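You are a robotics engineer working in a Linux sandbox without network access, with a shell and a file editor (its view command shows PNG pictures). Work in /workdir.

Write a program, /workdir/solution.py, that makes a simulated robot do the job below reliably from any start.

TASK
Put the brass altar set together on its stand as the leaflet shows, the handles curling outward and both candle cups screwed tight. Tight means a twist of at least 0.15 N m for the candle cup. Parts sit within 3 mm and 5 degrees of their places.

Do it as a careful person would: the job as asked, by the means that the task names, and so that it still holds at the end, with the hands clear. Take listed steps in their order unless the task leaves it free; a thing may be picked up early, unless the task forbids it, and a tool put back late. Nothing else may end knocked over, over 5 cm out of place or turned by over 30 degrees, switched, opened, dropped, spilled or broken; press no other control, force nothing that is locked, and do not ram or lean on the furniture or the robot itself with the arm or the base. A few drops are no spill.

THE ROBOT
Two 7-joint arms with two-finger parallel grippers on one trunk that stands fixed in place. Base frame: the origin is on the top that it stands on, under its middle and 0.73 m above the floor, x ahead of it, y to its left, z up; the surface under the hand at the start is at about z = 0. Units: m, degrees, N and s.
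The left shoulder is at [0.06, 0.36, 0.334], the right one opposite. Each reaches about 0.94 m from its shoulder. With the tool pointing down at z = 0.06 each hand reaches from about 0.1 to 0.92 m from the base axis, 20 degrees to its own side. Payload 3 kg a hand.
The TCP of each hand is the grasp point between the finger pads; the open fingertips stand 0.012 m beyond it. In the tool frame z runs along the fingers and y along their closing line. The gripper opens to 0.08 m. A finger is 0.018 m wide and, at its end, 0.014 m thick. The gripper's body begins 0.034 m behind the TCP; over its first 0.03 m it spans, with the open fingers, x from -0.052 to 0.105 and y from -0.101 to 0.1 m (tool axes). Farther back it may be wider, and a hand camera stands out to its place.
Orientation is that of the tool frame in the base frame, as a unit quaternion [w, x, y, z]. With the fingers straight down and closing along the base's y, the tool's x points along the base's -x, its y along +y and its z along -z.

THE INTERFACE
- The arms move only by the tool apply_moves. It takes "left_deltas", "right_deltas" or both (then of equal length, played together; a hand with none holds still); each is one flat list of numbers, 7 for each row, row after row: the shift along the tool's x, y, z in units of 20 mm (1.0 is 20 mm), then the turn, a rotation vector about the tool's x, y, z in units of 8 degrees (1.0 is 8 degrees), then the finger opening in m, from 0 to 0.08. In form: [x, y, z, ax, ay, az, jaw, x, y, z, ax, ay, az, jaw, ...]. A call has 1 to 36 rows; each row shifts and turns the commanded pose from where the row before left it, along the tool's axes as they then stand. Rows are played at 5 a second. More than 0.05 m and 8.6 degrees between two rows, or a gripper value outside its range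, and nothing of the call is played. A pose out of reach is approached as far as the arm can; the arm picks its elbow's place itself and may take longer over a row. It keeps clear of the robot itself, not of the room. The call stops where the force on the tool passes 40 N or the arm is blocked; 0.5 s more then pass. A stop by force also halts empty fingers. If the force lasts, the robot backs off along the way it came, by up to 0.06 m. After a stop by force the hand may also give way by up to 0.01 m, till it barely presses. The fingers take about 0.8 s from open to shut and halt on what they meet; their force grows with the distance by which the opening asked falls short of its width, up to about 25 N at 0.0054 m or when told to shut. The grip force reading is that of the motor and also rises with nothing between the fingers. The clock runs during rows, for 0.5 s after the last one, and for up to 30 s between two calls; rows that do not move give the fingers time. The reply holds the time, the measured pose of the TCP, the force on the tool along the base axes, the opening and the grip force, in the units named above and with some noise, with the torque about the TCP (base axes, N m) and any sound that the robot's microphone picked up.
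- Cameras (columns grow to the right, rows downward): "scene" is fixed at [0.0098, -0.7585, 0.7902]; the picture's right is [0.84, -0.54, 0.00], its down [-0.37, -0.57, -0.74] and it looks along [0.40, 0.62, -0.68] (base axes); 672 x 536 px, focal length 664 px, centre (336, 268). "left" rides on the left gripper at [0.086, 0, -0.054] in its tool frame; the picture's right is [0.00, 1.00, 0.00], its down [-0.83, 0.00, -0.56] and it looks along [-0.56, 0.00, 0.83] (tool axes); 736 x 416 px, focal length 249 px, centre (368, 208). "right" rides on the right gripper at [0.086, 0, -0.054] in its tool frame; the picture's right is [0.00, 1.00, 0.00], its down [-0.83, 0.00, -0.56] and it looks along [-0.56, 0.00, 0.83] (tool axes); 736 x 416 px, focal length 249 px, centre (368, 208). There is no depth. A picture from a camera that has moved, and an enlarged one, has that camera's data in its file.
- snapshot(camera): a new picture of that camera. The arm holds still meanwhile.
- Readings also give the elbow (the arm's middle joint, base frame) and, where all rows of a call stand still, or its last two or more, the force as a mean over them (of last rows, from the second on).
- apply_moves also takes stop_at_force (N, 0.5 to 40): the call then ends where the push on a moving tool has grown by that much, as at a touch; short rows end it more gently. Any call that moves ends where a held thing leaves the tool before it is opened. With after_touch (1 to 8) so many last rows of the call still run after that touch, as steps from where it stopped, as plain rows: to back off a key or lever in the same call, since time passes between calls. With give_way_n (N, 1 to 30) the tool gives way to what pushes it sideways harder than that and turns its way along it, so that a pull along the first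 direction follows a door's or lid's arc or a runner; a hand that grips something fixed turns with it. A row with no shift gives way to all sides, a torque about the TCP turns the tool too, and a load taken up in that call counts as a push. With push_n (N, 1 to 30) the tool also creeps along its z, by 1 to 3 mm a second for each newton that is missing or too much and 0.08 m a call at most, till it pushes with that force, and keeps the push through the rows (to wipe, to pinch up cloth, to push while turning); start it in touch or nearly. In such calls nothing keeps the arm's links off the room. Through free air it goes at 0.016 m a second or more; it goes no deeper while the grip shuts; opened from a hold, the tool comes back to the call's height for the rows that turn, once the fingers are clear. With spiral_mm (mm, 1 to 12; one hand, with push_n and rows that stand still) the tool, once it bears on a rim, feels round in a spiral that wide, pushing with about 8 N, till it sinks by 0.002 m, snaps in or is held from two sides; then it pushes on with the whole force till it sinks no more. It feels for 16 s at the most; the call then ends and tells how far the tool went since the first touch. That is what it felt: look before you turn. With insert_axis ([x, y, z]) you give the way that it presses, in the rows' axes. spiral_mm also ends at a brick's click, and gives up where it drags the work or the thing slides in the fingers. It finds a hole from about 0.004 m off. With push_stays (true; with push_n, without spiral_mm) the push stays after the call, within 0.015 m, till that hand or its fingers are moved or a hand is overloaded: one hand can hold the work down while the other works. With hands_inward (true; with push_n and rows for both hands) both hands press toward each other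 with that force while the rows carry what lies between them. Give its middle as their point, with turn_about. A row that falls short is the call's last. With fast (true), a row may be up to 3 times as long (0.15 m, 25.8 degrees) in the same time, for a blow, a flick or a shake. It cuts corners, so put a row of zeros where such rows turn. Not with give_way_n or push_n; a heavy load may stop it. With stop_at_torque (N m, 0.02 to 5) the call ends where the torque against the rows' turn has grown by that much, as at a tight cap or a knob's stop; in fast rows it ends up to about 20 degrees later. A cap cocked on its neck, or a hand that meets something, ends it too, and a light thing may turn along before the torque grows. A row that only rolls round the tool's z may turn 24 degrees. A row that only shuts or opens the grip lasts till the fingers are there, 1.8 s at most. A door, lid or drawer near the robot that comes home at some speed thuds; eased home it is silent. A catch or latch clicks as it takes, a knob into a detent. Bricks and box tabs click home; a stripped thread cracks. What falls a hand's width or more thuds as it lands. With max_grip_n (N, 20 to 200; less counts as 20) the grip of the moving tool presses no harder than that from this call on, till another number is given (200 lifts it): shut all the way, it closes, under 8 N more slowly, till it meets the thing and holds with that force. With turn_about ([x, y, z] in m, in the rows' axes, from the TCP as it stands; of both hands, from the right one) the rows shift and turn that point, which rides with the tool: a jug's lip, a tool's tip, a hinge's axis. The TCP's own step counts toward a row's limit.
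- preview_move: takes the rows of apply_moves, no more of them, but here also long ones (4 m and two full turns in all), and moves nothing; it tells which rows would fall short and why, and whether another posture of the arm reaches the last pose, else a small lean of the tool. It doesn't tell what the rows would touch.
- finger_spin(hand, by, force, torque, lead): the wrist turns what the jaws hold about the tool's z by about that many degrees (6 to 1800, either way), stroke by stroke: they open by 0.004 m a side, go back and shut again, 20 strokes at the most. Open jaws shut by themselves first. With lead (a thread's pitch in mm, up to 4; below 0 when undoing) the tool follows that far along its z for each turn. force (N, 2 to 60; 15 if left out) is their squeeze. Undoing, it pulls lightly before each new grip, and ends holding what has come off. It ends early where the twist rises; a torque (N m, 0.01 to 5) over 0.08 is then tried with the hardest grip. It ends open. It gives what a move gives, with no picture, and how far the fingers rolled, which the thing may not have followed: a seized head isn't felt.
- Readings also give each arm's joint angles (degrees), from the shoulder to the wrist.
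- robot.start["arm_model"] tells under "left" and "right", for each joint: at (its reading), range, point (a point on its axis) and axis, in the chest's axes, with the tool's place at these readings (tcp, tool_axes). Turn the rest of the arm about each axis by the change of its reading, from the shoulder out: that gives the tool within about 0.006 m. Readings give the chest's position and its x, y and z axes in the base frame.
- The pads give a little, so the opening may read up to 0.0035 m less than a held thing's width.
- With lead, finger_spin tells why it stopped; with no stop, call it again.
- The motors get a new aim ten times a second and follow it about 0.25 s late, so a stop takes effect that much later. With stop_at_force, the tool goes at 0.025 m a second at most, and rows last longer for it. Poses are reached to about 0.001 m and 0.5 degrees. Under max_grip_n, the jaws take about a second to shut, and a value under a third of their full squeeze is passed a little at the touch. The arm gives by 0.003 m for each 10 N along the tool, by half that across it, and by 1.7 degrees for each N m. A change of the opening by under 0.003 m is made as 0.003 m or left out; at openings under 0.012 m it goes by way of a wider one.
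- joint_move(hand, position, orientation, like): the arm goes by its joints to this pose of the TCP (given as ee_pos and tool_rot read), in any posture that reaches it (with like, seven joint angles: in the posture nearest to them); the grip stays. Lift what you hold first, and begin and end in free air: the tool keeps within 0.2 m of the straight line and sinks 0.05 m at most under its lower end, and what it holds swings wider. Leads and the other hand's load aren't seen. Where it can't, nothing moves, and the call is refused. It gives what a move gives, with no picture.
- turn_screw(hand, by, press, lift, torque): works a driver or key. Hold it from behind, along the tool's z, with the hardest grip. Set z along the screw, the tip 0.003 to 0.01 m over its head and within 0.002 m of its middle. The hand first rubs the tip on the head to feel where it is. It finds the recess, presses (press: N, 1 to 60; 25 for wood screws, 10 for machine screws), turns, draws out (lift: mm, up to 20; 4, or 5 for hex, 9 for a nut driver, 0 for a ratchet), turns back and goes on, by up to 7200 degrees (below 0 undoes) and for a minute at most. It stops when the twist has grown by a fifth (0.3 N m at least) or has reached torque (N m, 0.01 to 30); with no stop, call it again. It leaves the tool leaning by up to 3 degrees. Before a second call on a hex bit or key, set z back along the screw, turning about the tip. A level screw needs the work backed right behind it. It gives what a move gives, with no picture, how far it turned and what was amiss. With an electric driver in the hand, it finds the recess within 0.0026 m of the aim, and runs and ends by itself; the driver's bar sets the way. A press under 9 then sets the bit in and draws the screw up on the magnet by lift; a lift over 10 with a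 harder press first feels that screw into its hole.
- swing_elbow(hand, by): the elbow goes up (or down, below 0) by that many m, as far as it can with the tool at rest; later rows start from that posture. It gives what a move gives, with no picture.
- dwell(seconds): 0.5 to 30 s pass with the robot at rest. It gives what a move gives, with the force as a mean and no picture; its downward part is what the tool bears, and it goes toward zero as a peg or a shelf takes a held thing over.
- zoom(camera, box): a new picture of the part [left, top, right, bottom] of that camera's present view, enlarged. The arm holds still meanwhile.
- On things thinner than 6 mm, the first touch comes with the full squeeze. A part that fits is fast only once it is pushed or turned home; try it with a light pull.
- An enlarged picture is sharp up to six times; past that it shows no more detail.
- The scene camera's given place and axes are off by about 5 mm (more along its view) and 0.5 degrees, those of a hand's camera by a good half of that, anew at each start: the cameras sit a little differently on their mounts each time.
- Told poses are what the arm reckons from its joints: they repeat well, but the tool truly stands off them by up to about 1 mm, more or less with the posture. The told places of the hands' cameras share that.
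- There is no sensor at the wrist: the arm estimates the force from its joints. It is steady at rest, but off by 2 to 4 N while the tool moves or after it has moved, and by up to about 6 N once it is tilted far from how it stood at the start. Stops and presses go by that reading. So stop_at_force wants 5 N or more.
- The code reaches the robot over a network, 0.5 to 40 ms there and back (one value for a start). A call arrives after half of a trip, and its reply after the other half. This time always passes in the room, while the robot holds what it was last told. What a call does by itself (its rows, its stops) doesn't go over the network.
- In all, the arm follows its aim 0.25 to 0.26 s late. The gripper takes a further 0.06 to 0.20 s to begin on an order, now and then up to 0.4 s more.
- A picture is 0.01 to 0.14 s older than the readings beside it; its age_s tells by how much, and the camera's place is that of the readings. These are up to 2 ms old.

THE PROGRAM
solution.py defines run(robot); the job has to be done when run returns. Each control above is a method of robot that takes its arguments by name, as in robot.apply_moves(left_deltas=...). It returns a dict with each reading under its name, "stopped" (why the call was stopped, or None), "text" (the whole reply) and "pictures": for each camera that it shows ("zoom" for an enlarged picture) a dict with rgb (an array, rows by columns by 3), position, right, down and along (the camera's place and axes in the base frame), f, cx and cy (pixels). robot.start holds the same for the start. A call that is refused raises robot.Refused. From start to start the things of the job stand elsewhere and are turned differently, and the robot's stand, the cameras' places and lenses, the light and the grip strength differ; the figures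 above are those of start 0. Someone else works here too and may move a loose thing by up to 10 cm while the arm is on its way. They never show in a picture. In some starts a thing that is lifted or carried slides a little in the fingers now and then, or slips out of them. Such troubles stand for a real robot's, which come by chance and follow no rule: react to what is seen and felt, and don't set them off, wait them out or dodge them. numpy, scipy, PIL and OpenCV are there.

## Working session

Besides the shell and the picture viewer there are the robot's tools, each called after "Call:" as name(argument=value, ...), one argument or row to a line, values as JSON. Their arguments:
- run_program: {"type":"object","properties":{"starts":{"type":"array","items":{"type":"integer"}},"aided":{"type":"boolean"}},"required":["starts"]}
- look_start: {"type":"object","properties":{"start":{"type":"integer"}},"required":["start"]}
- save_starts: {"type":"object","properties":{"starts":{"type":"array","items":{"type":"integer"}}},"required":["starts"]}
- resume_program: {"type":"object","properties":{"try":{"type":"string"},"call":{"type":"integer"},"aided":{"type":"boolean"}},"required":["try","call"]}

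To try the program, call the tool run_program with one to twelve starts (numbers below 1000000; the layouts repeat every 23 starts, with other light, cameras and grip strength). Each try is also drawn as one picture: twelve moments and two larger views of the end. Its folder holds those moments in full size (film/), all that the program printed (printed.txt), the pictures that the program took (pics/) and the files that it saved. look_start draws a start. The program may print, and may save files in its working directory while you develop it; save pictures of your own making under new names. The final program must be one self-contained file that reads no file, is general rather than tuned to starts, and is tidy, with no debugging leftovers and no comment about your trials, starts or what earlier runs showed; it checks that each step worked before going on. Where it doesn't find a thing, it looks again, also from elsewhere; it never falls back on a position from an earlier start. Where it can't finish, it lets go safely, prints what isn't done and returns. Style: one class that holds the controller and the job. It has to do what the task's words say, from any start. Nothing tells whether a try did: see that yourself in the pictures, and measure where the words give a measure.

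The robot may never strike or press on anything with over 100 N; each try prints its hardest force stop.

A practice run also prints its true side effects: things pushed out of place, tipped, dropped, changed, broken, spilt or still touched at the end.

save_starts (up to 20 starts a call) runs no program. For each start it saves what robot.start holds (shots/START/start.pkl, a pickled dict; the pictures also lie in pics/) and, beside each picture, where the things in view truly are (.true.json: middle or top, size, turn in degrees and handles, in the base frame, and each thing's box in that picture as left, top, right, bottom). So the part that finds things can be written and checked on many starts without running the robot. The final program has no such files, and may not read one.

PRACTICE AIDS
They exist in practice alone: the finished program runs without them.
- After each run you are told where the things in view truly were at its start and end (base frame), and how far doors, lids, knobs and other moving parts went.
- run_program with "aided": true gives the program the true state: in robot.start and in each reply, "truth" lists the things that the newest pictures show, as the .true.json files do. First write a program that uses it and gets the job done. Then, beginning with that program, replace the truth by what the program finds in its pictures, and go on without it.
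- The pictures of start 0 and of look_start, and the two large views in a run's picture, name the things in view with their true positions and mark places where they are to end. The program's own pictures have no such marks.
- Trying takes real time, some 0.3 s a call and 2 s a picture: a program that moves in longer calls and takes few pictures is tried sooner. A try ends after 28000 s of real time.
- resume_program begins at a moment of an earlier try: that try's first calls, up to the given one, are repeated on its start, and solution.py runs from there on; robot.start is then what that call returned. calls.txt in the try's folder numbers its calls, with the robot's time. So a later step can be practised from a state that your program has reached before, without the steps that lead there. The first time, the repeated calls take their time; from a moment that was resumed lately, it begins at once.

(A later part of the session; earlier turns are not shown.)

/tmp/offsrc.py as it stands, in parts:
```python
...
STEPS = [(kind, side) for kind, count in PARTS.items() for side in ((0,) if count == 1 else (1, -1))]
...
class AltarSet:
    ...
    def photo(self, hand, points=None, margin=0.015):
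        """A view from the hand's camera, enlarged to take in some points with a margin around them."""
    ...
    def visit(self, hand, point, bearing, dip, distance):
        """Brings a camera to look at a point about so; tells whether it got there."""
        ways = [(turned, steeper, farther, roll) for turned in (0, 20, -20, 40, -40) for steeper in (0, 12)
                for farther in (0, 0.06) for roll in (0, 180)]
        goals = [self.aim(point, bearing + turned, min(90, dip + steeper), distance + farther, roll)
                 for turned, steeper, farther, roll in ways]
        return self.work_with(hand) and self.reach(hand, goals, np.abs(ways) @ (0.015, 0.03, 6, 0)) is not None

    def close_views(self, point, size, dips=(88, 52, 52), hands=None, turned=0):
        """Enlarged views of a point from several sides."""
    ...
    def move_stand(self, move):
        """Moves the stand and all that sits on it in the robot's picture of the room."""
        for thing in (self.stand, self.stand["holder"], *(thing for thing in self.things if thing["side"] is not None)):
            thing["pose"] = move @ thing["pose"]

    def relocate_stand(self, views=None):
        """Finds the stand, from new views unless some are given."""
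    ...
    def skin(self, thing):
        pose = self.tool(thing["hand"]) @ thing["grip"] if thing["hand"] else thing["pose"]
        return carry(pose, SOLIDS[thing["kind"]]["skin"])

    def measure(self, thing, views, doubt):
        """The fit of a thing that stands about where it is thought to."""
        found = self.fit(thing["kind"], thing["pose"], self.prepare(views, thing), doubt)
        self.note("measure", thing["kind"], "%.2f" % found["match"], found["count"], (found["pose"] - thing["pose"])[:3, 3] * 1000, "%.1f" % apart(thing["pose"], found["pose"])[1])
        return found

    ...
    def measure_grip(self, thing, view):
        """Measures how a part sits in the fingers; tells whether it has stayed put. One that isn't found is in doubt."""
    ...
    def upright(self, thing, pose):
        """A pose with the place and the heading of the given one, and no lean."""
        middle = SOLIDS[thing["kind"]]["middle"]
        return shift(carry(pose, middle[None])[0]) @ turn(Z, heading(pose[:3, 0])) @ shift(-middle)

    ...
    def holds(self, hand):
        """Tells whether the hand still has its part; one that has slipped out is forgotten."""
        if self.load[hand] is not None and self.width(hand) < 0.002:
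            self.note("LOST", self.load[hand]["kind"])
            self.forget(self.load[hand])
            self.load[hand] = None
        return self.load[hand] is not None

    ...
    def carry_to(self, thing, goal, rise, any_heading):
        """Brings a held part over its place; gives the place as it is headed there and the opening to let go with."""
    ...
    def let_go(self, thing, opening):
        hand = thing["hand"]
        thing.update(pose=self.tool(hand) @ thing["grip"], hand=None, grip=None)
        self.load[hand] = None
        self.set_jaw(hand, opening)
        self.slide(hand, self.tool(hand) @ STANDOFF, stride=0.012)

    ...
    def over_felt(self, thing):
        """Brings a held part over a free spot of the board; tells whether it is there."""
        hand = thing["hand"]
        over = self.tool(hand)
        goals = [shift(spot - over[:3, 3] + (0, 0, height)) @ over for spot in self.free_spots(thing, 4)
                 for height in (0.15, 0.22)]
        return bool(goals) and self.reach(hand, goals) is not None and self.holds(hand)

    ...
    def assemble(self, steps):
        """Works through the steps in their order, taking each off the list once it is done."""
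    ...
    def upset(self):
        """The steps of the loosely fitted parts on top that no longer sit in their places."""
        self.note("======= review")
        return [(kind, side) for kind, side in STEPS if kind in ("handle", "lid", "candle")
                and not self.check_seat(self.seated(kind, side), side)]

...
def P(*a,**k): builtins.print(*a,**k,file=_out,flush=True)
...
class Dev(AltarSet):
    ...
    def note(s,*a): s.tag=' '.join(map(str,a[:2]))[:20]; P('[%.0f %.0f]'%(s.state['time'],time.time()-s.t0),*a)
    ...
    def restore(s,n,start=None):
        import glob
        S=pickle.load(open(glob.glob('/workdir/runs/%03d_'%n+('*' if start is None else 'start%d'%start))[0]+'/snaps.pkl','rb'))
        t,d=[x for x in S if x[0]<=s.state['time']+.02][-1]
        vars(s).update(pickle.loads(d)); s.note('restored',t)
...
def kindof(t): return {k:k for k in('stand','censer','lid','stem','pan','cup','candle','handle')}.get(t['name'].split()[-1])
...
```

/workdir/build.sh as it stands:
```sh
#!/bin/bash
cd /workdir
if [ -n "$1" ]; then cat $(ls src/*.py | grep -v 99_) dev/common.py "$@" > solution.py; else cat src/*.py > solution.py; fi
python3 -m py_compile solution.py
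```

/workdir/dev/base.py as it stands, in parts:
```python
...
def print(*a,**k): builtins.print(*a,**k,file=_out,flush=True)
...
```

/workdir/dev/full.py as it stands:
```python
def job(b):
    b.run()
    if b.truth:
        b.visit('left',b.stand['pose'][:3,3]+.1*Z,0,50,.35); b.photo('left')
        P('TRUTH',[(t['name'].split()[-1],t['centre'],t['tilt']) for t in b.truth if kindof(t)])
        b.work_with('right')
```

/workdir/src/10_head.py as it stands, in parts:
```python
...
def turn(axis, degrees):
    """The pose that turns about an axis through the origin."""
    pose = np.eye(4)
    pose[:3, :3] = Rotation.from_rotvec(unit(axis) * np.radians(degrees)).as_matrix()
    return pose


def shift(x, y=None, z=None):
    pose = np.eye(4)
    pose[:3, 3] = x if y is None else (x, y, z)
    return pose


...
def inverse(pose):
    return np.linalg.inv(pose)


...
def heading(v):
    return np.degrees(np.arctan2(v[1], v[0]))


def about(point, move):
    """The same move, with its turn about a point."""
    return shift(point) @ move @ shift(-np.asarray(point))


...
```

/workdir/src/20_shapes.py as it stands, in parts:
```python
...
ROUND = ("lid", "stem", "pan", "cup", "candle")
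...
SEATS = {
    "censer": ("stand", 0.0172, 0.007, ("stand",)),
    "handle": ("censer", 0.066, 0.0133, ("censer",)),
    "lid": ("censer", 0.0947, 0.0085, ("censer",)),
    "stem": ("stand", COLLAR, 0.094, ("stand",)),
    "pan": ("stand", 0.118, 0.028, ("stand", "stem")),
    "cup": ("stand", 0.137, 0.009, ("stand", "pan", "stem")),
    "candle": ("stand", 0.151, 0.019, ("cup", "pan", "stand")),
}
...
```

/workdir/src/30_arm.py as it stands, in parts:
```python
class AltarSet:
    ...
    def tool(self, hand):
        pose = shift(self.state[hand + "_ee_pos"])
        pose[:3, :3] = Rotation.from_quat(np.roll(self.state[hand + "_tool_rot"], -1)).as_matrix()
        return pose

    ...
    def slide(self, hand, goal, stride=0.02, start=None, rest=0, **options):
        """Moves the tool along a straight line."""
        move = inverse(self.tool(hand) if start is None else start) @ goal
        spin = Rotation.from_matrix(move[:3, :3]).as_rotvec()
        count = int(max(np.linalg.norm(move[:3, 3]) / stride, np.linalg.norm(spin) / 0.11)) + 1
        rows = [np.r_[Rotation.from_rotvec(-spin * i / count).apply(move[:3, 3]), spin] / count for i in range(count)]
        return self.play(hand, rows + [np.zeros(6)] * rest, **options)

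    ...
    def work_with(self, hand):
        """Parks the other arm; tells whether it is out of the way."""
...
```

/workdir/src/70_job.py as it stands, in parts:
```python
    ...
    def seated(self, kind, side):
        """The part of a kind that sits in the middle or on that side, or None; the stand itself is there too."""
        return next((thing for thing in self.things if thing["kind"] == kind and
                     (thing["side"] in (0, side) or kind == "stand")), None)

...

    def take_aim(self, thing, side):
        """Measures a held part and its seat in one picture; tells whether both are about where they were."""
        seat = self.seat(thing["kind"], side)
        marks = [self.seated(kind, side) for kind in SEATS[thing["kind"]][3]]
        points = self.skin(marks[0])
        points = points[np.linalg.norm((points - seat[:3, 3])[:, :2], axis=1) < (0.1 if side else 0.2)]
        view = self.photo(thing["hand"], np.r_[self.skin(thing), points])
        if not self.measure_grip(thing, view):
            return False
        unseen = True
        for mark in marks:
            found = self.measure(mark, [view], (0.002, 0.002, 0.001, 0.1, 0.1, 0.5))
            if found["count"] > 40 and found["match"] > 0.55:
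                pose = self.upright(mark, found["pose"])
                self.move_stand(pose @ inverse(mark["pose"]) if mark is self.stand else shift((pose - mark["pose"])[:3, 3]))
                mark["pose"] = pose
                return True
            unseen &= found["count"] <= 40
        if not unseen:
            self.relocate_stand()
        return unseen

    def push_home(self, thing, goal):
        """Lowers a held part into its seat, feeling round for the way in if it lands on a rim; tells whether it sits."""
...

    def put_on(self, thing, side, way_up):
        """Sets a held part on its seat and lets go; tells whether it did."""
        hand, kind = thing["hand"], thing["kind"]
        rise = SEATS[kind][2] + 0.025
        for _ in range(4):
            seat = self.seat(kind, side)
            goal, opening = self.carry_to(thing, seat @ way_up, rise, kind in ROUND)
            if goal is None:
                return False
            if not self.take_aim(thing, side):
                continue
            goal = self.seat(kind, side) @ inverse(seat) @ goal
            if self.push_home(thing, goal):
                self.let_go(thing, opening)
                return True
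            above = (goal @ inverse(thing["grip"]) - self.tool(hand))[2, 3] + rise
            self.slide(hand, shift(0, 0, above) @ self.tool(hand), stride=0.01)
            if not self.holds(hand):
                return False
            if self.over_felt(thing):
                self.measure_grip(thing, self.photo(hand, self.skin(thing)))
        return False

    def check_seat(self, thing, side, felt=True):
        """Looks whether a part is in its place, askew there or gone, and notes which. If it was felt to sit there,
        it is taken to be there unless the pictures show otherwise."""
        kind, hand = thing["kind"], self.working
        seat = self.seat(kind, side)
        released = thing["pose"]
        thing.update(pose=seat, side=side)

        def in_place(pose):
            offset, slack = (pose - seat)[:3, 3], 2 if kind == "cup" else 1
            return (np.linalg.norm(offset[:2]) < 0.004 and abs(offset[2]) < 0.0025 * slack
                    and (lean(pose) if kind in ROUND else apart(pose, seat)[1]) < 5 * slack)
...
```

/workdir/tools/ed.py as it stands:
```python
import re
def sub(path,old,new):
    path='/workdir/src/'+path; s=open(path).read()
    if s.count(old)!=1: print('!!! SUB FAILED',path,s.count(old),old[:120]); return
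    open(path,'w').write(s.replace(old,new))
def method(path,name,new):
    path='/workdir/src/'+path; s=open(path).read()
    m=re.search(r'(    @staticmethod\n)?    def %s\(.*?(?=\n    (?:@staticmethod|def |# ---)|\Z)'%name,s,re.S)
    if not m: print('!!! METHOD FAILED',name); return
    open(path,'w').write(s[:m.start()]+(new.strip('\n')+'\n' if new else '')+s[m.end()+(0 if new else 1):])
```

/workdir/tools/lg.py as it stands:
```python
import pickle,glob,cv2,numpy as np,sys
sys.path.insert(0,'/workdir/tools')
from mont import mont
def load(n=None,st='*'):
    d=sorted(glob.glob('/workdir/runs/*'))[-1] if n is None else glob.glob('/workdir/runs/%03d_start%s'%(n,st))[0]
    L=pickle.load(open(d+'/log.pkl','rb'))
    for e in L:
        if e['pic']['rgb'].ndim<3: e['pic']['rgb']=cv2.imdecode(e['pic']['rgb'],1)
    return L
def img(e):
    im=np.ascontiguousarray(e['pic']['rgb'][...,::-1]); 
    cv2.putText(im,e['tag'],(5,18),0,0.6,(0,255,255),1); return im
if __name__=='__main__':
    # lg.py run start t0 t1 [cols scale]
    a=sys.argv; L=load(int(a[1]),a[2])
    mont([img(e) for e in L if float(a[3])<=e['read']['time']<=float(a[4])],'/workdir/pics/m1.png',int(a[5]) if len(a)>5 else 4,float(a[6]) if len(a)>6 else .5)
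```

```bash
cd /workdir && for s in 25 27 29 32 34 36 38 43 44; do echo "== $s"; awk '/======= cup/{p=1} p' runs/032_start$s/out.txt | grep -E "=======|pressed|spiral" | sed -E 's/ (left|right) \[.*//; s/^\[[0-9 ]+\] //; s/ +/ /g' | cut -c1-48 | tr '\n' '|' | sed 's/miss[^|]*//g; s/=======/\n/g' | cut -c1-260; echo; done
```

```text
== 25

 cup 1|pressed [-0.1 0.1 8.7] |pressed [-0.1 -0. 8.7] |spiral [0.553 2.96 1.362] stopped in row 3 (left|
 cup -1|pressed [ 0.9 -1. 6.1] |pressed [ 1.1 -1.1 5.9] |spiral [ 0.872 -2.228 0.898] stopped in row 3 (r|
 candle 1|pressed [-0.4 0.3 5.6] |pressed [-0. 0.1 0.3] |
 candle -1|pressed [0.2 0. 5.8] |pressed [0.1 0. 0.3] |
 review|

== 27

 cup 1|pressed [0.2 0.3 1.5] |
 cup -1|pressed [-0.1 0.5 5.4] |pressed [-0.1 0.5 5.3] |spiral [-3.427 0.719 -3.662] head pan, tilt: [-3|
 candle 1|pressed [ 0. -0.1 5.8] |pressed [ 0.1 -0.3 1.3] |
 candle -1|pressed [-0.4 0.6 6.2] |pressed [-0.2 0.2 1.1] |
 review|

== 29

 cup 1|pressed [-0.3 0.9 1.3] |
 cup -1|pressed [0.2 0.2 1. ] |
 candle 1|pressed [-0.1 -0.2 5.2] |pressed [-0.1 -0.2 1.3] |
 candle -1|pressed [0.2 0.5 5.4] |pressed [0. 0.2 0.9] |
 review|

== 32

 cup 1|pressed [0.7 0. 1.6] |
 cup -1|pressed [0. 0.6 2.9] |pressed [0. 0.6 2.9] |spiral [0.027 0.602 2.887] stopped in row 3 (rig|pressed [0. 0.6 2.9] |pressed [-0.5 -1. 2. ] |
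 candle 1|pressed [0.3 0.3 5.5] |pressed [ 0.5 -0. 1.7] |
 candle -1|pressed [ 0.3 -0.7 6.4] |pressed [ 0.4 -0.9 1.9] |
 review|

== 34

 cup 1|pressed [-0.3 0.6 6.4] |pressed [-0.8 0.6 1.7] |
 cup -1|pressed [-0.6 -0.6 1. ] |
 candle 1|pressed [-0.2 -0.5 5.6] |pressed [-0.5 -0.2 2.4] |
 candle -1|pressed [ 0. -0. 5.9] |pressed [-0.3 0.3 0.9] |
 review|

== 36

 cup 1|pressed [0.3 0.3 2.1] |
 cup -1|pressed [ 0.3 -0.4 2.8] |pressed [ 0.3 -0.4 2.8] |spiral [ 0.34 -0.361 2.817] stopped in row 3 (ri|pressed [ 0.3 -0.4 2.8] |pressed [ 0.2 -0.8 3. ] |pressed [ 0.2 -0.8 3. ] |spiral [ 0.174 -1.021 2.952] stopped in row 3 (r|pressed [ 0.2 -0.9 3. ] |pres
 candle 1|pressed [ 0.3 0.2 20. ] |pressed [ 0.3 0.1 20. ] |spiral [4.307 0.143 1.772] stopped in row 3 (lef|
 candle -1|pressed [-0.4 -0.1 6.6] |pressed [-0.1 -0.5 1.3] |
 review|

== 38

 cup 1|pressed [-0.5 -0.7 5.7] |pressed [-0.5 -0.5 1.5] |
 cup -1|pressed [0.7 0.1 3.3] |pressed [0.7 0.1 3.3] |spiral [0.741 0.132 3.341] stops so far: 1, the |pressed [0.8 0.1 3.3] |pressed [ 0.6 -0.4 2.6] |pressed [ 0.6 -0.4 2.5] |spiral [ 0.513 -0.55 2.523] stops so far: 1, the|pressed [ 0.5 -0.5 2.5] |pressed [ 
 candle 1|pressed [ 0.4 -0.1 17.4] |pressed [ 0.4 -0.1 17.3] |spiral [-1.586 -1.235 -1.374] stops so far: 1, t|
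 candle -1|pressed [ 0. -0. 18.4] |pressed [ 0. -0.2 18.3] |spiral [-3.173 -1.233 -0.382] stops so far: 1, t|
 review|
 candle 1|pressed [ 0.4 0. 18.5] |pressed [ 0.3 0. 18.3] |spiral [-2.825 -0.57 -0.349] stops so far: 1, th|

== 43

 cup 1|pressed [-0.5 0.4 7.3] |pressed [-0.9 0.9 5.4] |pressed [-0.6 1.6 1.2] |
 cup -1|pressed [0.3 0.3 2. ] |
 candle 1|pressed [-0.3 -0.2 18.4] |pressed [-0.4 -0.2 18.4] |spiral [-0.805 1.802 18.33 ] |pressed [-0.3 1.3 18.3] |pressed [-0.2 0.3 17.9] |pressed [-0.1 0.4 17.8] |spiral [-2.273 1.374 -0.303] stopped in row 3 (r|
 candle -1|pressed [-0. -0. 6.4] |pressed [0.4 0.3 0.5] |
 review|

== 44

 cup 1|pressed [-0.4 0.2 0.6] |
 cup -1|pressed [-0.6 -0.3 1.1] |
 candle 1|pressed [-0.2 -0.2 6.1] |pressed [0.4 0.3 1.2] |
 candle -1|pressed [-0.2 0.1 5.9] |pressed [ 0.1 -0.1 1.5] |
 review|
```

```bash
cd /workdir && awk '/======= candle/{p=1} p' runs/032_start38/out.txt | grep -vE "plan|carry|spot" | cut -c1-170 | sed -E 's/ +/ /g' | head -70
```

```text
[1042 1558] ======= candle 1
[1052 1566] inspect candle [0.45 0.203 0.05 ] 3 candle 0.98 0.73 [0.451 0.205 0.01 ] lean 0.2 candle0 453/0.98/0.95 candle0 452/0.98/0.95
[1060 1574] approach candle left -15 open 0.034 cost 0.0
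[1061 1575] measure candle 0.97 115 [ 0.819 -1.149 -0.781] 0.1
[1066 1579] at grip None [ 0.177 -0.159 0.074]
[1069 1583] lifted left [0.452 0.204 0.129] F [-1.3, -2.3, 0.3] w 0.0154 q [ 20 7 1 142 2 46 -175] 
[1069 1583] in hand candle 0.91 193 foot [-1.698 0.355 1.483] [ 0.004 -1.898 -0.022] w 0.0154
[1073 1587] in hand candle 0.94 154 foot [-0.279 0.045 0.185] [ 0.039 -0.236 -0.018] w 0.0154
[1073 1587] measure cup 1.00 36 [ 2.713 -0.087 -0.578] 0.0
[1073 1588] measure pan 0.38 74 [ 0.839 1.203 -0.031] 0.0
[1073 1588] measure stand 0.00 0 [0. 0. 0.] 0.0
[1092 1610] in hand candle 0.98 151 foot [-0.037 -0.027 0.231] [-0.011 -0.002 0.001] w 0.0154
[1092 1610] measure cup 0.36 36 [ 2.468 -0.516 -0.561] 0.0
[1092 1610] measure pan 0.39 75 [ 0.616 0.216 -0.037] 0.0
[1092 1610] measure stand 0.00 0 [0. 0. 0.] 0.0
[1108 1631] in hand candle 0.94 154 foot [-0.02 0.078 0.181] [-0.033 0.001 0.005] w 0.0154
[1108 1631] measure cup 1.00 40 [-2.666 -2.269 0.306] 0.0
[1108 1631] measure pan 0.59 75 [-0.852 -1.356 -0.078] 0.0
[1112 1637] pressed [ 0.4 -0.1 17.4] miss [ 0.4 -0.1 -0.1] left [0.34 0.163 0.239] F [-0.6, -2.4, -0.6] w 0.0154 q [ 36 -21 -1 154 1 60 -176] stopped in row 4 
[1113 1639] pressed [ 0.4 -0.1 17.3] miss [ 0.4 -0.1 -0.1] left [0.34 0.163 0.239] F [-0.6, -2.2, -0.7] w 0.0154 q [ 36 -21 -1 154 1 60 -176] stopped in row 2 
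[1119 1656] spiral [-1.586 -1.235 -1.374] stops so far: 1, the hardest at 40 N stopped in row 3 (left hand): it sank and bears again, or is held from two sides; the comm
[1122 1661] measure candle 0.97 114 [-1.355 -0.68 0.345] 0.2
[1122 1661] seat candle 1 [-1.487 -0.678 0.345] lean 0.2
[1122 1661] ======= candle -1
[1140 1675] inspect candle [ 0.45 -0.115 0.05 ] 3 candle 0.98 0.79 [ 0.451 -0.115 0.01 ] lean 0.4 candle0 637/0.98/1.00 candle0 637/0.98/1.00
[1146 1681] approach candle left 15 open 0.034 cost 0.0
[1147 1682] measure candle 1.00 60 [-0.813 1.031 -0.231] 0.1
[1152 1687] at grip None [0.556 0.357 0.632]
[1155 1691] lifted left [ 0.45 -0.114 0.129] F [-0.4, -1.3, -2.2] w 0.0154 q [49 34 1 99 1 62 5] 
[1155 1692] in hand candle 0.92 150 foot [-0.383 0.342 0.895] [ 0.141 -0.853 0.039] w 0.0154
[1158 1696] in hand candle 0.96 119 foot [-0.141 0.125 0.27 ] [ 0.066 -0.016 0.019] w 0.0154
[1158 1696] measure cup 0.00 0 [0. 0. 0.] 0.0
[1158 1696] measure pan 0.21 78 [-0.79 -1.089 0.028] 0.0
[1158 1696] measure stand 0.00 12 [-0.018 -0.018 0. ] 0.0
[1169 1711] in hand candle 0.93 126 foot [-0.095 0.204 0.037] [-0.017 -0.002 -0.004] w 0.0154
[1169 1711] measure cup 0.00 0 [0. 0. 0.] 0.0
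[1169 1711] measure pan 0.12 75 [-0.132 -0.914 -0.026] 0.0
[1169 1711] measure stand 0.98 57 [ 0.963 -0.799 -0.201] 0.1
[1173 1717] pressed [ 0. -0. 18.4] miss [ 0. 0.2 -0.3] left [ 0.334 -0.08 0.239] F [-0.2, -1.3, -0.1] w 0.0154 q [ 52 -2 6 141 -14 28 -141] stopped in row
[1174 1720] pressed [ 0. -0.2 18.3] miss [ 0. 0.2 -0.3] left [ 0.334 -0.08 0.238] F [0.5, -1.8, 0.0] w 0.0154 q [ 52 -2 6 141 -14 28 -141] stopped in row 3
[1183 1745] spiral [-3.173 -1.233 -0.382] stops so far: 1, the hardest at 40 N stopped in row 3 (left hand): it sank and bears again, or is held from two sides; the comm
[1186 1748] measure candle 1.00 61 [-2.589 -0.586 0.439] 0.7
[1186 1748] seat candle -1 [-3.039 -0.688 0.437] lean 0.7
[1186 1748] ======= review
[1186 1749] measure handle 0.95 62 [-3.113 -0.984 -0.201] 0.9
[1186 1749] seat handle 1 [-3.586 -1.065 -0.184] lean 0.8
[1186 1749] measure handle 0.00 0 [0. 0. 0.] 0.0
[1198 1759] measure handle 0.89 274 [-3.887 -0.488 -0.534] 0.7
[1198 1759] askew? 0.89 274 [-4.992 -0.399 -0.526] lean 0.8 fill 0.64
[1198 1759] seat handle -1 [-4.207 -0.721 -0.587] lean 0.7
[1198 1760] measure lid 0.72 113 [-3.083 0.736 0.791] 0.1
[1198 1760] seat lid 0 [-3.059 0.726 0.791] lean 0.1
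[1198 1760] measure candle 0.61 132 [-2.031 -0.603 1.086] 0.5
[1210 1769] measure candle 0.24 78 [-0.289 1.446 -0.002] 0.2
[1210 1769] askew? 0.95 66 [-4.975 0.79 0.763] lean 1.2 fill 0.55
[1210 1769] seat candle None [-4.975 0.79 0.763] lean 1.2
[1210 1770] measure candle 0.77 151 [-4.595 0.927 -0.69 ] 0.5
[1221 1780] measure candle 0.95 289 [-2.746 0.112 0.083] 0.4
[1221 1780] askew? 0.97 288 [-2.93 0.161 0.066] lean 0.3 fill 0.77
[1221 1780] seat candle -1 [-2.99 0.088 0.082] lean 0.4
[1221 1780] ======= candle 1
[1230 1789] inspect candle [0.336 0.163 0.2 ] 3 candle 0.93 0.84 [0.337 0.165 0.163] lean 1.7 candle2 58/0.93/0.09 candle70 -54/0.00/0.03 candle72 -104/0.14/0.06
[1246 1803] approach candle right 0 open 0.034 cost 0.0
[1247 1804] measure candle 0.96 74 [-0.413 0.013 0.03 ] 0.0
[1253 1809] at grip None [-0.138 0.144 0.557]
[1256 1814] lifted right [0.335 0.164 0.28 ] F [0.5, -0.8, -0.8] w 0.0154 q [ 60 11 3 113 -1 57 33] 
[1256 1815] in hand candle 0.97 182 foot [ 0.169 0.115 -0.364] [0.074 0.031 0.001] w 0.0154
[1257 1817] in hand candle 0.97 144 foot [ 0.082 -0.042 -0.179] [0.012 0.016 0. ] w 0.0154
[1257 1817] measure cup 0.13 15 [-0.026 -0.106 -0.014] 0.0
[1257 1817] measure pan 0.37 70 [-1.348 1.593 -0.092] 0.0
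```

```bash
cd /workdir && cat > tools/standmove.py <<'E'
import pickle,sys,glob,numpy as np
for d in sorted(glob.glob('runs/%03d_start*'%int(sys.argv[1]))):
    if len(sys.argv)>2 and d.split('start')[1] not in sys.argv[2:]: continue
    L=pickle.load(open(d+'/log.pkl','rb'))
    steps=[(float(l.split()[0][1:]),' '.join(l.split()[3:])) for l in open(d+'/out.txt') if '=======' in l]
    last=None;out=[]
    for e in L:
        for t in e['truth'] or []:
            if t['name'].endswith('stand') and 'centre' in t:
                v=np.r_[t['centre'][:2],t['yaw']]
                if last is None: last=first=v
                dv=v-last
                if abs(dv[:2]).max()>0.0009 or abs((dv[2]+90)%180-90)>0.4:
                    T=e['read']['time']; st=[s for tt,s in steps if tt<T-0.5]
                    out.append('%s@%.0f(%.0f,%.0f,%.1f)'%(st[-1] if st else '',T,dv[0]*1e3,dv[1]*1e3,dv[2])); last=v
    print(d.split('_')[1],' '.join(out),'| total',((last-first)*(1e3,1e3,1)).round(1))
E
python3 tools/standmove.py 32; python3 tools/standmove.py 28
```

```text
start25  | total [0. 0. 0.]
start27 cup -1@931(-1,0,0.0) | total [-1.  0.  0.]
start29  | total [0. 0. 0.]
start32 cup -1@748(-1,-1,0.0) | total [-1. -1.  0.]
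start34  | total [0. 0. 0.]
start36 cup -1@788(-1,-1,0.0) cup -1@805(0,-1,-1.0) cup -1@835(-1,0,0.0) cup -1@852(-1,-3,0.0) | total [-3. -5. -1.]
start38 cup -1@862(-1,-1,-1.0) cup -1@884(-1,-3,0.0) | total [-2. -4. -1.]
start43 cup 1@719(1,0,0.0) cup -1@980(-1,0,0.0) candle 1@1094(1,0,0.0) | total [1. 0. 0.]
start44  | total [0. 0. 0.]
start46  | total [0. 0. 0.]
start29  | total [0. 0. 0.]
start30  | total [0. 0. 0.]
start31  | total [0. 0. 0.]
start33  | total [0. 0. 0.]
start36 cup 1@1058(17,17,11.0) cup 1@1061(4,1,0.0) cup 1@1138(-9,-2,0.0) cup 1@1140(8,2,0.0) cup 1@1222(-9,-2,0.0) cup 1@1229(8,2,0.0) cup 1@1233(-10,-2,0.0) cup 1@1241(10,2,1.0) cup 1@1245(-11,-2,0.0) cup 1@1252(11,2,0.0) cup 1@1313(-10,-2,0.0) cup 1@1317(10,2,0.0) cup 1@2124(-10,-2,0.0) cup 1@2127(9,2,0.0) cup 1@2152(-9,-2,0.0) cup 1@2154(9,2,0.0) cup 1@2225(-10,-2,0.0) cup 1@2228(10,2,0.0) cup 1@2251(-9,-2,0.0) cup 1@2254(9,2,0.0) cup 1@2325(-10,-2,0.0) cup 1@2327(10,2,0.0) cup 1@2354(-9,-2,0.0) cup 1@2358(9,2,0.0) cup 1@2428(-8,-2,0.0) cup 1@2430(-2,0,0.0) cup 1@2438(9,2,0.0) cup 1@2616(-9,-2,0.0) cup 1@2618(9,2,0.0) cup 1@2776(-9,-2,0.0) cup 1@2778(9,2,0.0) cup 1@2871(-9,-2,0.0) cup 1@2879(8,2,0.0) cup 1@2883(-11,-2,0.0) cup 1@2890(11,2,1.0) cup 1@3049(-10,-2,0.0) cup 1@3054(9,2,0.0) cup 1@3242(-9,-2,0.0) cup 1@3246(9,2,0.0) cup 1@3435(-10,-2,0.0) cup 1@3437(10,2,0.0) | total [15. 18. 13.]
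start37  | total [0. 0. 0.]
start39  | total [0. 0. 0.]
start40  | total [0. 0. 0.]
start41  | total [0. 0. 0.]
start43  | total [0. 0. 0.]
start45 cup 1@680(-1,1,0.0) cup 1@689(1,0,0.0) cup -1@941(-1,0,0.0) | total [-1.  1.  0.]
```

```bash
cd /workdir && awk '/======= cup -1/{p=1} /======= candle 1/{p=0} p' runs/032_start36/out.txt | grep -vE "plan|carry|spot" | sed -E 's/ +/ /g; s/q \[[^]]*\]//' | cut -c1-190 | tail -42
```

```text
[795 1156] pressed [ 0.2 -0.8 3. ] miss [0.1 0.1 0.3] right [ 0.337 -0.131 0.177] F [-0.5, 0.3, 1.3] w 0.0265  stopped in row 3 (right hand): the force on the tool changed by as much as was 
[800 1169] spiral [ 0.174 -1.021 2.952] stopped in row 3 (right hand): it sank and bears again, or is held from two sides; the commanded pose is now the measured one right [ 0.337 -0.131 0.1
[801 1172] pressed [ 0.2 -0.9 3. ] miss [0.1 0.1 0.3] right [ 0.337 -0.131 0.177] F [-0.3, 1.0, 1.0] w 0.0265  stopped in row 3 (right hand): the force on the tool changed by as much as was 
[805 1179] in hand cup 0.53 88 foot [-0.609 -0.031 -0.571] [ 0. 0.003 -0.001] w 0.0256
[807 1183] in hand cup 1.00 44 foot [-0.603 -0.024 -0.588] [-0. 0.003 -0.001] w 0.0256
[807 1183] measure stand 0.00 0 [0. 0. 0.] 0.0
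[807 1183] measure pan 1.00 41 [-1.499 -0.149 -0.018] 0.0
[811 1190] pressed [-0.6 -1.4 8.3] miss [-0.1 0.1 -0.1] right [ 0.334 -0.131 0.183] F [-1.9, -1.8, -2.5] w 0.0254  stopped in row 4 (right hand): the force on the tool changed by as much as 
[813 1194] pressed [-0.3 -1.3 4.3] miss [-0.1 0.1 -0.1] right [ 0.335 -0.131 0.179] F [-2.5, -3.1, -0.3] w 0.0254  stopped in row 5 (right hand): the force on the tool changed by as much as 
[814 1198] pressed [-0.3 -1.3 4.4] miss [-0.1 0.1 -0.1] right [ 0.335 -0.131 0.179] F [-2.3, -3.0, -0.3] w 0.0254  stopped in row 3 (right hand): the force on the tool changed by as much as 
[831 1244] spiral [-1.109 -2.356 5.141] right [ 0.334 -0.132 0.18 ] F [1.1, 2.2, -1.4] w 0.0254  
[832 1247] pressed [-1. -2.4 4.2] miss [-0.1 0.1 -0.1] right [ 0.334 -0.132 0.179] F [0.3, 0.0, 0.1] w 0.0254  stopped in row 3 (right hand): the force on the tool changed by as much as was 
[835 1252] in hand cup 0.50 88 foot [-0.083 0.01 -0.061] [0. 0.001 0. ] w 0.0254
[838 1256] in hand cup 1.00 44 foot [-0.083 0.018 -0.067] [-0. 0.001 0. ] w 0.0254
[838 1256] measure stand 0.00 0 [0. 0. 0.] 0.0
[838 1256] measure pan 1.00 40 [-1.515 -0.099 -0.007] 0.0
[838 1256] measure stem 0.00 0 [0. 0. 0.] 0.0
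[842 1261] pressed [-0.2 -0.9 9. ] miss [-0.3 -0.1 -0.4] right [ 0.335 -0.13 0.184] F [0.2, 0.2, 0.7] w 0.0254  stopped in row 4 (right hand): the force on the tool changed by as much as was
[843 1263] pressed [-0.1 -1.1 8.8] miss [-0.3 -0.1 -0.4] right [ 0.335 -0.131 0.184] F [-1.0, -2.4, -0.3] w 0.0254  stopped in row 3 (right hand): the force on the tool changed by as much as
[848 1277] spiral [-0.425 -1.583 4.479] stopped in row 3 (right hand): it sank and bears again, or is held from two sides; the commanded pose is now the measured one right [ 0.335 -0.131 0.1
[849 1280] pressed [-0.4 -1.6 4.5] miss [-0.3 -0.1 -0.4] right [ 0.335 -0.131 0.179] F [-0.3, 0.3, 1.4] w 0.0254  stopped in row 3 (right hand): the force on the tool changed by as much as w
[852 1287] in hand cup 0.98 90 foot [-2.818 0. 11.918] [ 0.025 13.389 0.007] w 0.0254
[854 1290] in hand cup 1.00 87 foot [-2.614 -0.063 0.243] [-0.009 -0.283 0.009] w 0.0254
[859 1295] set down [-0.781 -0.333 -2.198] right [ 0.473 -0.39 0.048] F [0.6, 0.4, 1.8] w 0.0254  stopped in row 2 (right hand): the force on the tool changed by as much as was asked; the 
[870 1305] inspect cup [ 0.471 -0.384 0.028] 3 cup 0.67 0.86 [ 0.474 -0.393 0.012] lean 0.9 cup1 968/0.67/1.00 cup174 625/0.42/1.00 cup4 497/0.17/1.00
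[876 1312] approach cup right 15 open 0.0465 cost 0.0
[878 1313] measure cup 0.57 159 [-0.776 -0.533 0.043] 0.0
[883 1317] at grip None [ 0.202 -0.465 0.682]
[886 1321] lifted right [ 0.474 -0.394 0.102] F [-1.1, 0.6, -1.9] w 0.028  
[886 1322] in hand cup 0.86 112 foot [-0.344 -0.386 0.592] [ 0.012 -0.031 0.003] w 0.028
[890 1327] in hand cup 0.78 69 foot [-0.013 0.011 -0.059] [ 0.001 0.001 -0. ] w 0.028
[890 1327] measure stand 0.64 129 [-1.416 -3.595 -0.117] 0.2
[895 1333] pressed [-0.2 -0.7 1.5] miss [ 0.3 0.4 -0.4] right [ 0.33 -0.132 0.179] F [-0.9, -0.2, 2.6] w 0.028  stopped in row 6 (right hand): the force on the tool changed by as much as was
[898 1336] measure cup 1.00 38 [ 0.488 -0.173 0.065] 0.1
[906 1342] measure cup 0.64 47 [-0.117 0.228 0.28 ] 0.0
[906 1343] askew? 0.93 56 [-0.115 0.159 1.755] lean 1.4 fill 0.98
[906 1343] seat cup -1 [-0.072 -0.273 1.75 ] lean 1.4
[919 1350] approach cup left 0 open 0.0465 cost 0.0
[921 1352] measure cup 1.00 59 [-0.301 -0.164 0.037] 0.0
[927 1356] at grip None [ 0.004 0.497 -0.525]
[1000 1478] spun 1076.0 fingers rolled: 1076.0 strokes: 8 stopped: the twist at the wrist rose to the torque asked for left [ 0.329 -0.132 0.177] F [1.1, 0.5, 0.0] w 0.0427  the twist at the
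[1011 1487] measure cup 0.56 185 [-0.267 -0.383 -0.836] 0.1
```

```bash
cd /workdir && cat > tools/aimstat.py <<'E'
import glob,sys,re,collections
R=collections.defaultdict(list)
for n in sys.argv[1:]:
  for d in sorted(glob.glob('runs/%03d_start*'%int(n))):
    step='';seq=[];state=0
    for l in open(d+'/out.txt'):
        w=l.split()
        if '=======' in l: step=w[3]; seq=[]; state=0
        elif 'lifted' in l: state=1; seq=[]
        elif state and w[2:4]==['in','hand'] and seq and seq[-1]!='|': seq.append('|')
        elif state and w[2]=='measure': seq.append('%s%s/%s'%(w[3][:3],w[4][1:] if w[4][0]=='0' else '1',w[5]))
        elif state and w[2]=='pressed':
            h=float(re.findall(r'\[([^\]]*)\]',l)[1].split()[2]); R[step].append((d.split('start')[1],' '.join(seq),h)); state=0
for k in ('pan','cup','candle'):
    print('##',k); print('; '.join('%s: %s >%.0f'%r for r in R[k] if k=='candle' or ' ' in r[1]))
for k in ('censer','handle','lid','stem'):
    print('##',k,len(R[k])); print('; '.join('%s: %s >%.0f'%r for r in R[k] if '|' in r[1]))
E
python3 tools/aimstat.py 28 32
```

```text
## pan
31: sta.00/0 ste.00/0 >6; 37: sta.00/0 ste.00/0 >6; 39: sta.00/0 ste.00/0 >5; 40: sta.00/0 ste.00/0 >6; 38: sta.00/0 ste.00/0 >6; 43: sta.00/0 ste.00/0 >26; 44: sta.00/0 ste.00/0 >6
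## cup
30: sta.00/0 pan.61/141 >0; 30: sta.04/90 pan1/46 >1; 31: sta.64/11 pan.76/110 >2; 31: sta.00/0 pan.61/124 >2; 33: sta.58/38 pan.76/142 >1; 33: sta.00/0 pan.68/128 >0; 36: sta.54/28 pan.66/114 >2; 36: sta.00/0 pan1/94 >39; 37: sta.00/0 pan.57/141 >1; 39: sta.68/38 pan.76/143 >1; 39: sta.72/18 pan.80/127 >1; 40: sta.58/38 pan.74/146 >1; 40: sta.00/0 pan.60/141 >1; 41: sta.00/0 pan.71/144 >1; 45: sta.00/0 pan.97/88 >3; 45: sta.00/0 pan.66/131 >1; 25: sta.00/0 pan.89/106 >9; 25: sta.96/24 pan.68/146 >6; 27: sta.00/0 pan.95/58 >5; 32: sta1/32 pan.85/117 >2; 32: sta.00/0 pan.50/109 ste.95/99 >3; 34: sta.00/0 pan.50/119 ste.80/88 >1; 36: sta.40/20 pan.70/115 >2; 36: sta.00/0 pan1/52 >3; 38: sta.68/22 pan.70/115 >6; 38: sta.00/0 pan.88/113 >3; 43: sta.00/0 pan.90/118 >7; 43: sta.97/30 pan.81/116 >2
## candle
30: cup1/43 >6; 30: cup1/41 >6; 31: cup.91/44 >6; 31: cup1/18 pan.70/67 >6; 33: cup.00/0 pan1/78 >6; 33: cup.00/0 pan.99/77 >6; 37: cup1/40 pan.78/72 >6; 37: cup1/40 pan.69/72 >6; 39: cup.93/41 >6; 39: cup1/42 >6; 40: cup1/41 >6; 40: cup1/25 pan.58/72 >6; 41: cup.00/0 pan.71/75 >6; 41: cup.00/0 pan1/73 >6; 45: cup.00/0 pan.87/76 >6; 45: cup.00/0 pan.97/73 >6; 25: cup.00/0 pan.95/83 >6; 25: cup.00/0 pan.96/78 >6; 27: cup.00/0 pan.83/75 >6; 27: cup.00/0 pan1/73 >6; 29: cup.00/0 pan.86/79 >5; 29: cup.00/0 pan1/76 >5; 32: cup.00/0 pan.60/75 >6; 32: cup.00/0 pan.97/73 >6; 34: cup1/42 >6; 34: cup.00/0 pan.94/78 >6; 36: cup.00/0 pan.30/79 sta.77/52 >20; 36: cup1/23 pan.59/74 >7; 38: cup1/36 pan.38/74 sta.00/0 | cup.36/36 pan.39/75 sta.00/0 | cup1/40 pan.59/75 >17; 38: cup.00/0 pan.21/78 sta.00/12 | cup.00/0 pan.12/75 sta.98/57 >18; 38: cup.13/15 pan.37/70 sta.00/0 | cup1/21 pan.52/73 sta.87/53 >18; 43: cup.57/23 pan.40/72 sta.00/0 | cup.32/22 pan.15/74 sta.93/46 >18; 43: cup.00/0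 pan.96/79 >6; 44: cup1/41 >6; 44: cup1/21 pan.77/74 >6
## censer 21

## handle 40

## lid 20

## stem 38
```

```bash
cd /workdir && cat > /tmp/e1.py <<'E'
exec(open('/workdir/tools/ed.py').read())
sub('20_shapes.py','"cup": ("stand", 0.137, 0.009, ("stand", "pan", "stem")),','"cup": ("stand", 0.1385, 0.0075, ("stand", "pan", "stem")),')
sub('20_shapes.py','("cup", "pan", "stand")),','("cup", "pan")),')
method('70_job.py','take_aim','''    def take_aim(self, kind, side, views):
        """Corrects the stand's place by what views show next to a seat; tells whether they agree with some place."""
        agree = True
        for mark in (self.seated(name, side) for name in SEATS[kind][3]):
            found = self.measure(mark, views, (0.002, 0.002, 0.001, 0.1, 0.1, 0.5))
            if found["count"] > 40 and found["match"] > 0.55 or found["count"] > 30 and found["match"] > 0.9:
                before, pose = mark["pose"], self.upright(mark, found["pose"])
                move = pose @ inverse(before) if mark is self.stand else shift((pose - before)[:3, 3])
                if mark["side"]:
                    far_rod = self.seat("stem", -side)[:3, 3]
                    swing = heading(side * (pose[:3, 3] - far_rod)) - heading(side * (before[:3, 3] - far_rod))
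                    move = about(pose[:3, 3], turn(Z, swing)) @ move
                self.move_stand(move)
                mark["pose"] = pose
                return True
            agree &= found["count"] <= 40
        return agree
''')
method('70_job.py','put_on','''    def put_on(self, thing, side, way_up):
        """Sets a held part on its seat and lets go; tells whether it did."""
        hand, kind = thing["hand"], thing["kind"]
        rise, looked = SEATS[kind][2] + 0.025, False
        for _ in range(5):
            seat = self.seat(kind, side)
            goal, opening = self.carry_to(thing, seat @ way_up, rise, kind in ROUND)
            if goal is None:
                return False
            points = self.skin(self.seated(SEATS[kind][3][0], side))
            points = points[np.linalg.norm((points - seat[:3, 3])[:, :2], axis=1) < (0.1 if side else 0.2)]
            view = self.photo(hand, np.r_[self.skin(thing), points])
            if not self.measure_grip(thing, view):
                continue
            if not self.take_aim(kind, side, [view]) and not looked:
                views = self.close_views(seat[:3, 3], 0.15 if kind == "censer" else 0.06, (30, 30, 45), [hand])
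                looked = bool(views) and self.take_aim(kind, side, views)
                self.note("looked", looked, len(views))
                if not looked:
                    self.relocate_stand()
                continue
            goal = self.seat(kind, side) @ inverse(seat) @ goal
            if self.push_home(thing, goal):
                self.let_go(thing, opening)
                return True
            above = (goal @ inverse(thing["grip"]) - self.tool(hand))[2, 3] + rise
            self.slide(hand, shift(0, 0, above) @ self.tool(hand), stride=0.01)
            if not self.holds(hand):
                return False
            if self.over_felt(thing):
                self.measure_grip(thing, self.photo(hand, self.skin(thing)))
            looked = False
        return False
''')
E
python3 /tmp/e1.py; cat tools/off.py | head -70; cat tools/callno.sh
```

```text
import sys,pickle,types,os,glob,time
sys.path.insert(0,'/workdir/tools')
from tab import truth
os.chdir('/tmp')
src=''.join(open(f).read() for f in sorted(glob.glob('/workdir/src/*.py')) if '99_' not in f)+open('/workdir/dev/common.py').read()
open('/tmp/offsrc.py','w').write(src)
exec(compile(src,'/tmp/offsrc.py','exec'))
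def P(*a,**k): print(*a,**k)
def offline(s):
    d=pickle.load(open(f'/workdir/shots/{s%23}/start.pkl','rb')); d['truth']=[t for t in truth(s%23) if 'size' in t]
    return Dev(types.SimpleNamespace(start=d))
from lg import load
from mont import mont
def mkview(b,e):
    b.state=e['read']; b.tag=e['tag']; return b.view_of(e['cam'],e['pic'])
def overlay(b,view,th,size=0.06,px=240):
    uv,d=b.project(view,b.middle(th)); k=px/(2*size*view['f']/d)
    M=np.array([[k,0,px/2-k*uv[0]],[0,k,px/2-k*uv[1]]])
    im=np.ascontiguousarray(view['rgb'][...,::-1]).clip(0,255).astype(np.uint8)
    if 'blind' in view: im[view['blind']>0]//=2
    im=cv2.warpAffine(im,M,(px,px),flags=cv2.INTER_CUBIC)
    v=b.prepare([view],th)[0]; p,n=b.outline(v,th['kind'],th['pose'])
    if len(p)<3: return im
    uv,d=b.project(v,carry(th['pose'],p)); o,c=b.edges(v,th['kind'],uv,n,3)
    for a,nn,oo,cc in zip(uv,n,o,c):
        f=lambda q:((M[:,:2]@q+M[:,2])*8).round().astype(int).tolist()
        cv2.circle(im,f(a),8,(255,255,0) if cc>.3 else (0,0,255),-1,cv2.LINE_AA,3)
        if cc>.3: cv2.line(im,f(a),f(a+nn*oo),(255,0,255),1,cv2.LINE_AA,3)
    return im
def replay(run,start,t):
    """Dev object in the state it had at robot time t, and the run's pictures"""
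    b=offline(start); L=load(run,start)
    S=pickle.load(open(glob.glob('/workdir/runs/%03d_start%d'%(run,start))[0]+'/snaps.pkl','rb'))
    vars(b).update(pickle.loads([x for x in S if x[0]<=t][-1][1]))
    for th in b.things: th.setdefault('doubtful',False)
    b.state=[e for e in L if e['read']['time']<=t+.6][-1]['read']
    return b,L
def between(b,L,t0,t1):
    st=b.state; V=[mkview(b,e) for e in L if t0<=e['read']['time']<=t1]; b.state=st; return V
#!/bin/bash
# RUN START TIME
awk -v t=$3 '$2>=t-3 && $2<=t+1.5' /workdir/runs/$(printf %03d $1)_start$2/calls.txt
```

```bash
cd /workdir && tools/callno.sh 32 38 1042; cat > dev/e42.py <<'E'
def job(b):
    b.restore(32,38)
    steps=list(STEPS[-2:])
    b.assemble(steps)
    P('left',steps,b.upset())
    b.visit('left',b.stand['pose'][:3,3]+.1*Z,0,50,.35); b.photo('left')
    P('TRUTH',[(t['name'].split()[-1],t['centre'],t['tilt']) for t in b.truth if kindof(t)])
    b.work_with('right')
E
./build.sh dev/e42.py; ls runs | tail -3; grep -n "cup -1\|candle 1" runs/032_start38/out.txt | head
```

```text
648 1039.6 s joint_move
649 1042.3 s joint_move
650 1042.3 s zoom
032_start43
032_start44
032_start46
174:[813 1188] ======= cup -1
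206:[896 1322] seat cup -1 [ 0.253 -0.624  0.667] lean 0.1
213:[1042 1558] ======= candle 1
239:[1122 1661] seat candle 1 [-1.487 -0.678  0.345] lean 0.2
244:[1147 1682] measure candle 1.00 60 [-0.813  1.031 -0.231] 0.1
261:[1186 1748] measure candle 1.00 61 [-2.589 -0.586  0.439] 0.7
280:[1221 1780] ======= candle 1
302:[1286 1881] seat candle 1 [-1.085 -0.948  0.573] lean 0.3
```

Call:
resume_program(
  try="032_start38",
  call=650,
  aided=true,
)

```text
start 38: the program ran to its end; ended at 1144 s after 95 calls; force stops 1, the hardest at 40 N; side effects: none; picture: runs/033_start38/film.png
truly, at the start (base frame, m): brass censer middle [0.485, 0.385, 0.064], turned 70.0 degrees; censer handle middle [0.45, 0.127, 0.049], turned 90.0 degrees; censer handle middle [0.45, -0.037, 0.049], turned -90.0 degrees; censer lid middle [0.31, -0.402, 0.034], turned 139.0 degrees; candlestick stem middle [0.254, 0.399, 0.045], turned 32.0 degrees; drip pan middle [0.266, 0.333, 0.021], turned -84.0 degrees; red candle middle [0.45, 0.205, 0.05], turned -90.0 degrees; candlestick stem middle [0.359, -0.226, 0.045], turned -38.0 degrees; drip pan middle [0.447, -0.349, 0.021], turned -2.0 degrees; red candle middle [0.45, -0.115, 0.05], turned -90.0 degrees; candle cup middle [0.37, 0.434, 0.026], turned 171.0 degrees; candle cup middle [0.379, -0.284, 0.026], turned -114.0 degrees; altar set leaflet middle [0.642, 0.028, 0.133], turned -90.0 degrees; rosewood stand middle [0.335, 0.045, 0.085], turned -90.0 degrees; felt board middle [0.375, 0.045, 0.014], turned -90.0 degrees
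truly, at the end (base frame, m): brass censer middle [0.333, 0.04, 0.081], turned -91.0 degrees; censer handle middle [0.334, 0.093, 0.13], turned 89.0 degrees; censer handle middle [0.332, -0.012, 0.13], turned -91.0 degrees; censer lid middle [0.332, 0.04, 0.152], turned -154.0 degrees; candlestick stem middle [0.336, 0.163, 0.097], turned -16.0 degrees; drip pan middle [0.336, 0.163, 0.139], turned -55.0 degrees; red candle middle [0.335, 0.163, 0.201], turned -106.0 degrees; candlestick stem middle [0.33, -0.081, 0.097], turned -38.0 degrees; drip pan middle [0.33, -0.082, 0.139], turned 41.0 degrees; red candle middle [0.33, -0.081, 0.201], turned -98.0 degrees; candle cup middle [0.335, 0.163, 0.164], turned -13.0 degrees; candle cup middle [0.33, -0.081, 0.164], turned 28.0 degrees
```

```bash
cd /workdir && cat runs/033_start38/out.txt | grep -vE "plan|carry|spot" | sed -E 's/ +/ /g; s/q \[[^]]*\]//' | cut -c1-120 | head -50
```

```text
[1042 1] restored 1042.3
[1042 1] ======= candle 1
[1052 9] inspect candle [0.45 0.203 0.05 ] 3 candle 0.97 0.70 [0.451 0.205 0.01 ] lean 0.1 candle0 387/0.97/1.00 candle0
[1061 17] inspect candle [0.451 0.205 0.05 ] 3 candle 0.97 0.70 [0.45 0.205 0.01 ] lean 0.1 candle0 384/0.97/1.00 candle
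[1068 24] approach candle left -15 open 0.034 cost 0.0
[1070 26] measure candle 0.97 115 [ 0.803 -1.097 -0.766] 0.1
[1075 30] at grip None [-0.207 0.355 -0.015]
[1078 33] lifted left [0.452 0.204 0.129] F [-2.0, -1.6, -0.4] w 0.0154  
[1078 34] in hand candle 0.93 193 foot [-1.507 0.939 1.23 ] [-0.396 -1.697 0.085] w 0.0154
[1081 38] in hand candle 0.90 156 foot [-0.313 0.198 0.199] [ 0.185 -0.28 -0.049] w 0.0154
[1081 38] measure cup 1.00 36 [ 2.545 -0.361 -0.582] 0.0
[1085 43] pressed [ 0.1 -0.2 5.2] miss [ 0.2 -0.3 0.7] left [0.335 0.163 0.225] F [-0.9, -2.3, 0.0] w 0.0154  
[1087 47] pressed [ 0.4 -0.3 0.7] miss [ 0.2 -0.3 0.7] left [0.335 0.162 0.22 ] F [-0.5, -0.6, 2.1] w 0.0154  stopped in
[1089 52] measure candle 0.97 110 [ 0.341 0.423 -0.105] 0.1
[1089 52] seat candle 1 [ 0.32 0.371 -0.105] lean 0.1
[1089 52] ======= candle -1
[1107 66] inspect candle [ 0.45 -0.115 0.05 ] 3 candle 0.98 0.79 [ 0.451 -0.115 0.01 ] lean 0.4 candle0 640/0.98/1.00 ca
[1115 73] approach candle left 0 open 0.034 cost 0.2
[1116 75] measure candle 0.97 87 [-1.748 -0.059 -0.57 ] 0.1
[1122 79] at grip None [ 0.129 -0.783 -0.17 ]
[1125 82] lifted left [ 0.449 -0.115 0.129] F [-1.5, -3.3, -1.8] w 0.0154  
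[1125 82] in hand candle 0.91 180 foot [-0.528 -0.189 1.002] [-0.061 -0.83 0.002] w 0.0154
[1128 87] in hand candle 0.96 144 foot [-0.165 -0.009 0.346] [ 0.11 -0.023 0.003] w 0.0154
[1128 87] measure cup 0.00 0 [0. 0. 0.] 0.0
[1128 87] measure pan 0.77 69 [-0.78 0.512 -0.308] 0.0
[1132 92] pressed [ 0. -0.1 6.5] miss [-0.5 0.1 -0.9] left [ 0.33 -0.082 0.226] F [-1.9, -0.2, -0.4] w 0.0154  
[1134 96] pressed [ 0. -0.1 1. ] miss [-0.5 0.1 -0.9] left [ 0.33 -0.082 0.221] F [-2.5, -0.9, 0.6] w 0.0154  stopped in
[1136 99] measure candle 0.95 76 [0.635 0.283 0.291] 0.2
[1136 99] seat candle -1 [0.734 0.304 0.291] lean 0.2
[1136 99] ======= review
[1136 100] measure handle 0.97 160 [ 2.552 -0.293 0.382] 0.9
[1136 100] seat handle 1 [ 2.766 -0.356 0.392] lean 0.4
[1136 100] measure handle 0.95 62 [ 1.256 -0.353 0.265] 0.4
[1136 100] seat handle -1 [ 1.445 -0.4 0.255] lean 0.3
[1136 101] measure lid 0.78 105 [ 1.564 -0.942 0.11 ] 0.0
[1136 101] seat lid 0 [ 1.549 -0.935 0.11 ] lean 0.0
[1136 101] measure candle 0.92 161 [ 3.357 -1.11 0.043] 0.0
[1136 101] seat candle 1 [ 3.38 -1.106 0.043] lean 0.0
[1136 102] measure candle 0.95 76 [0.723 0.222 0.348] 0.2
[1136 102] seat candle -1 [0.837 0.245 0.348] lean 0.2
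left [] []
TRUTH [('censer', [0.333, 0.04, 0.081], 0), ('handle', [0.334, 0.093, 0.13], 0), ('handle', [0.332, -0.012, 0.13], 0), (
```

```bash
cd /workdir && ./build.sh dev/full.py
```

```text
(no output)
```

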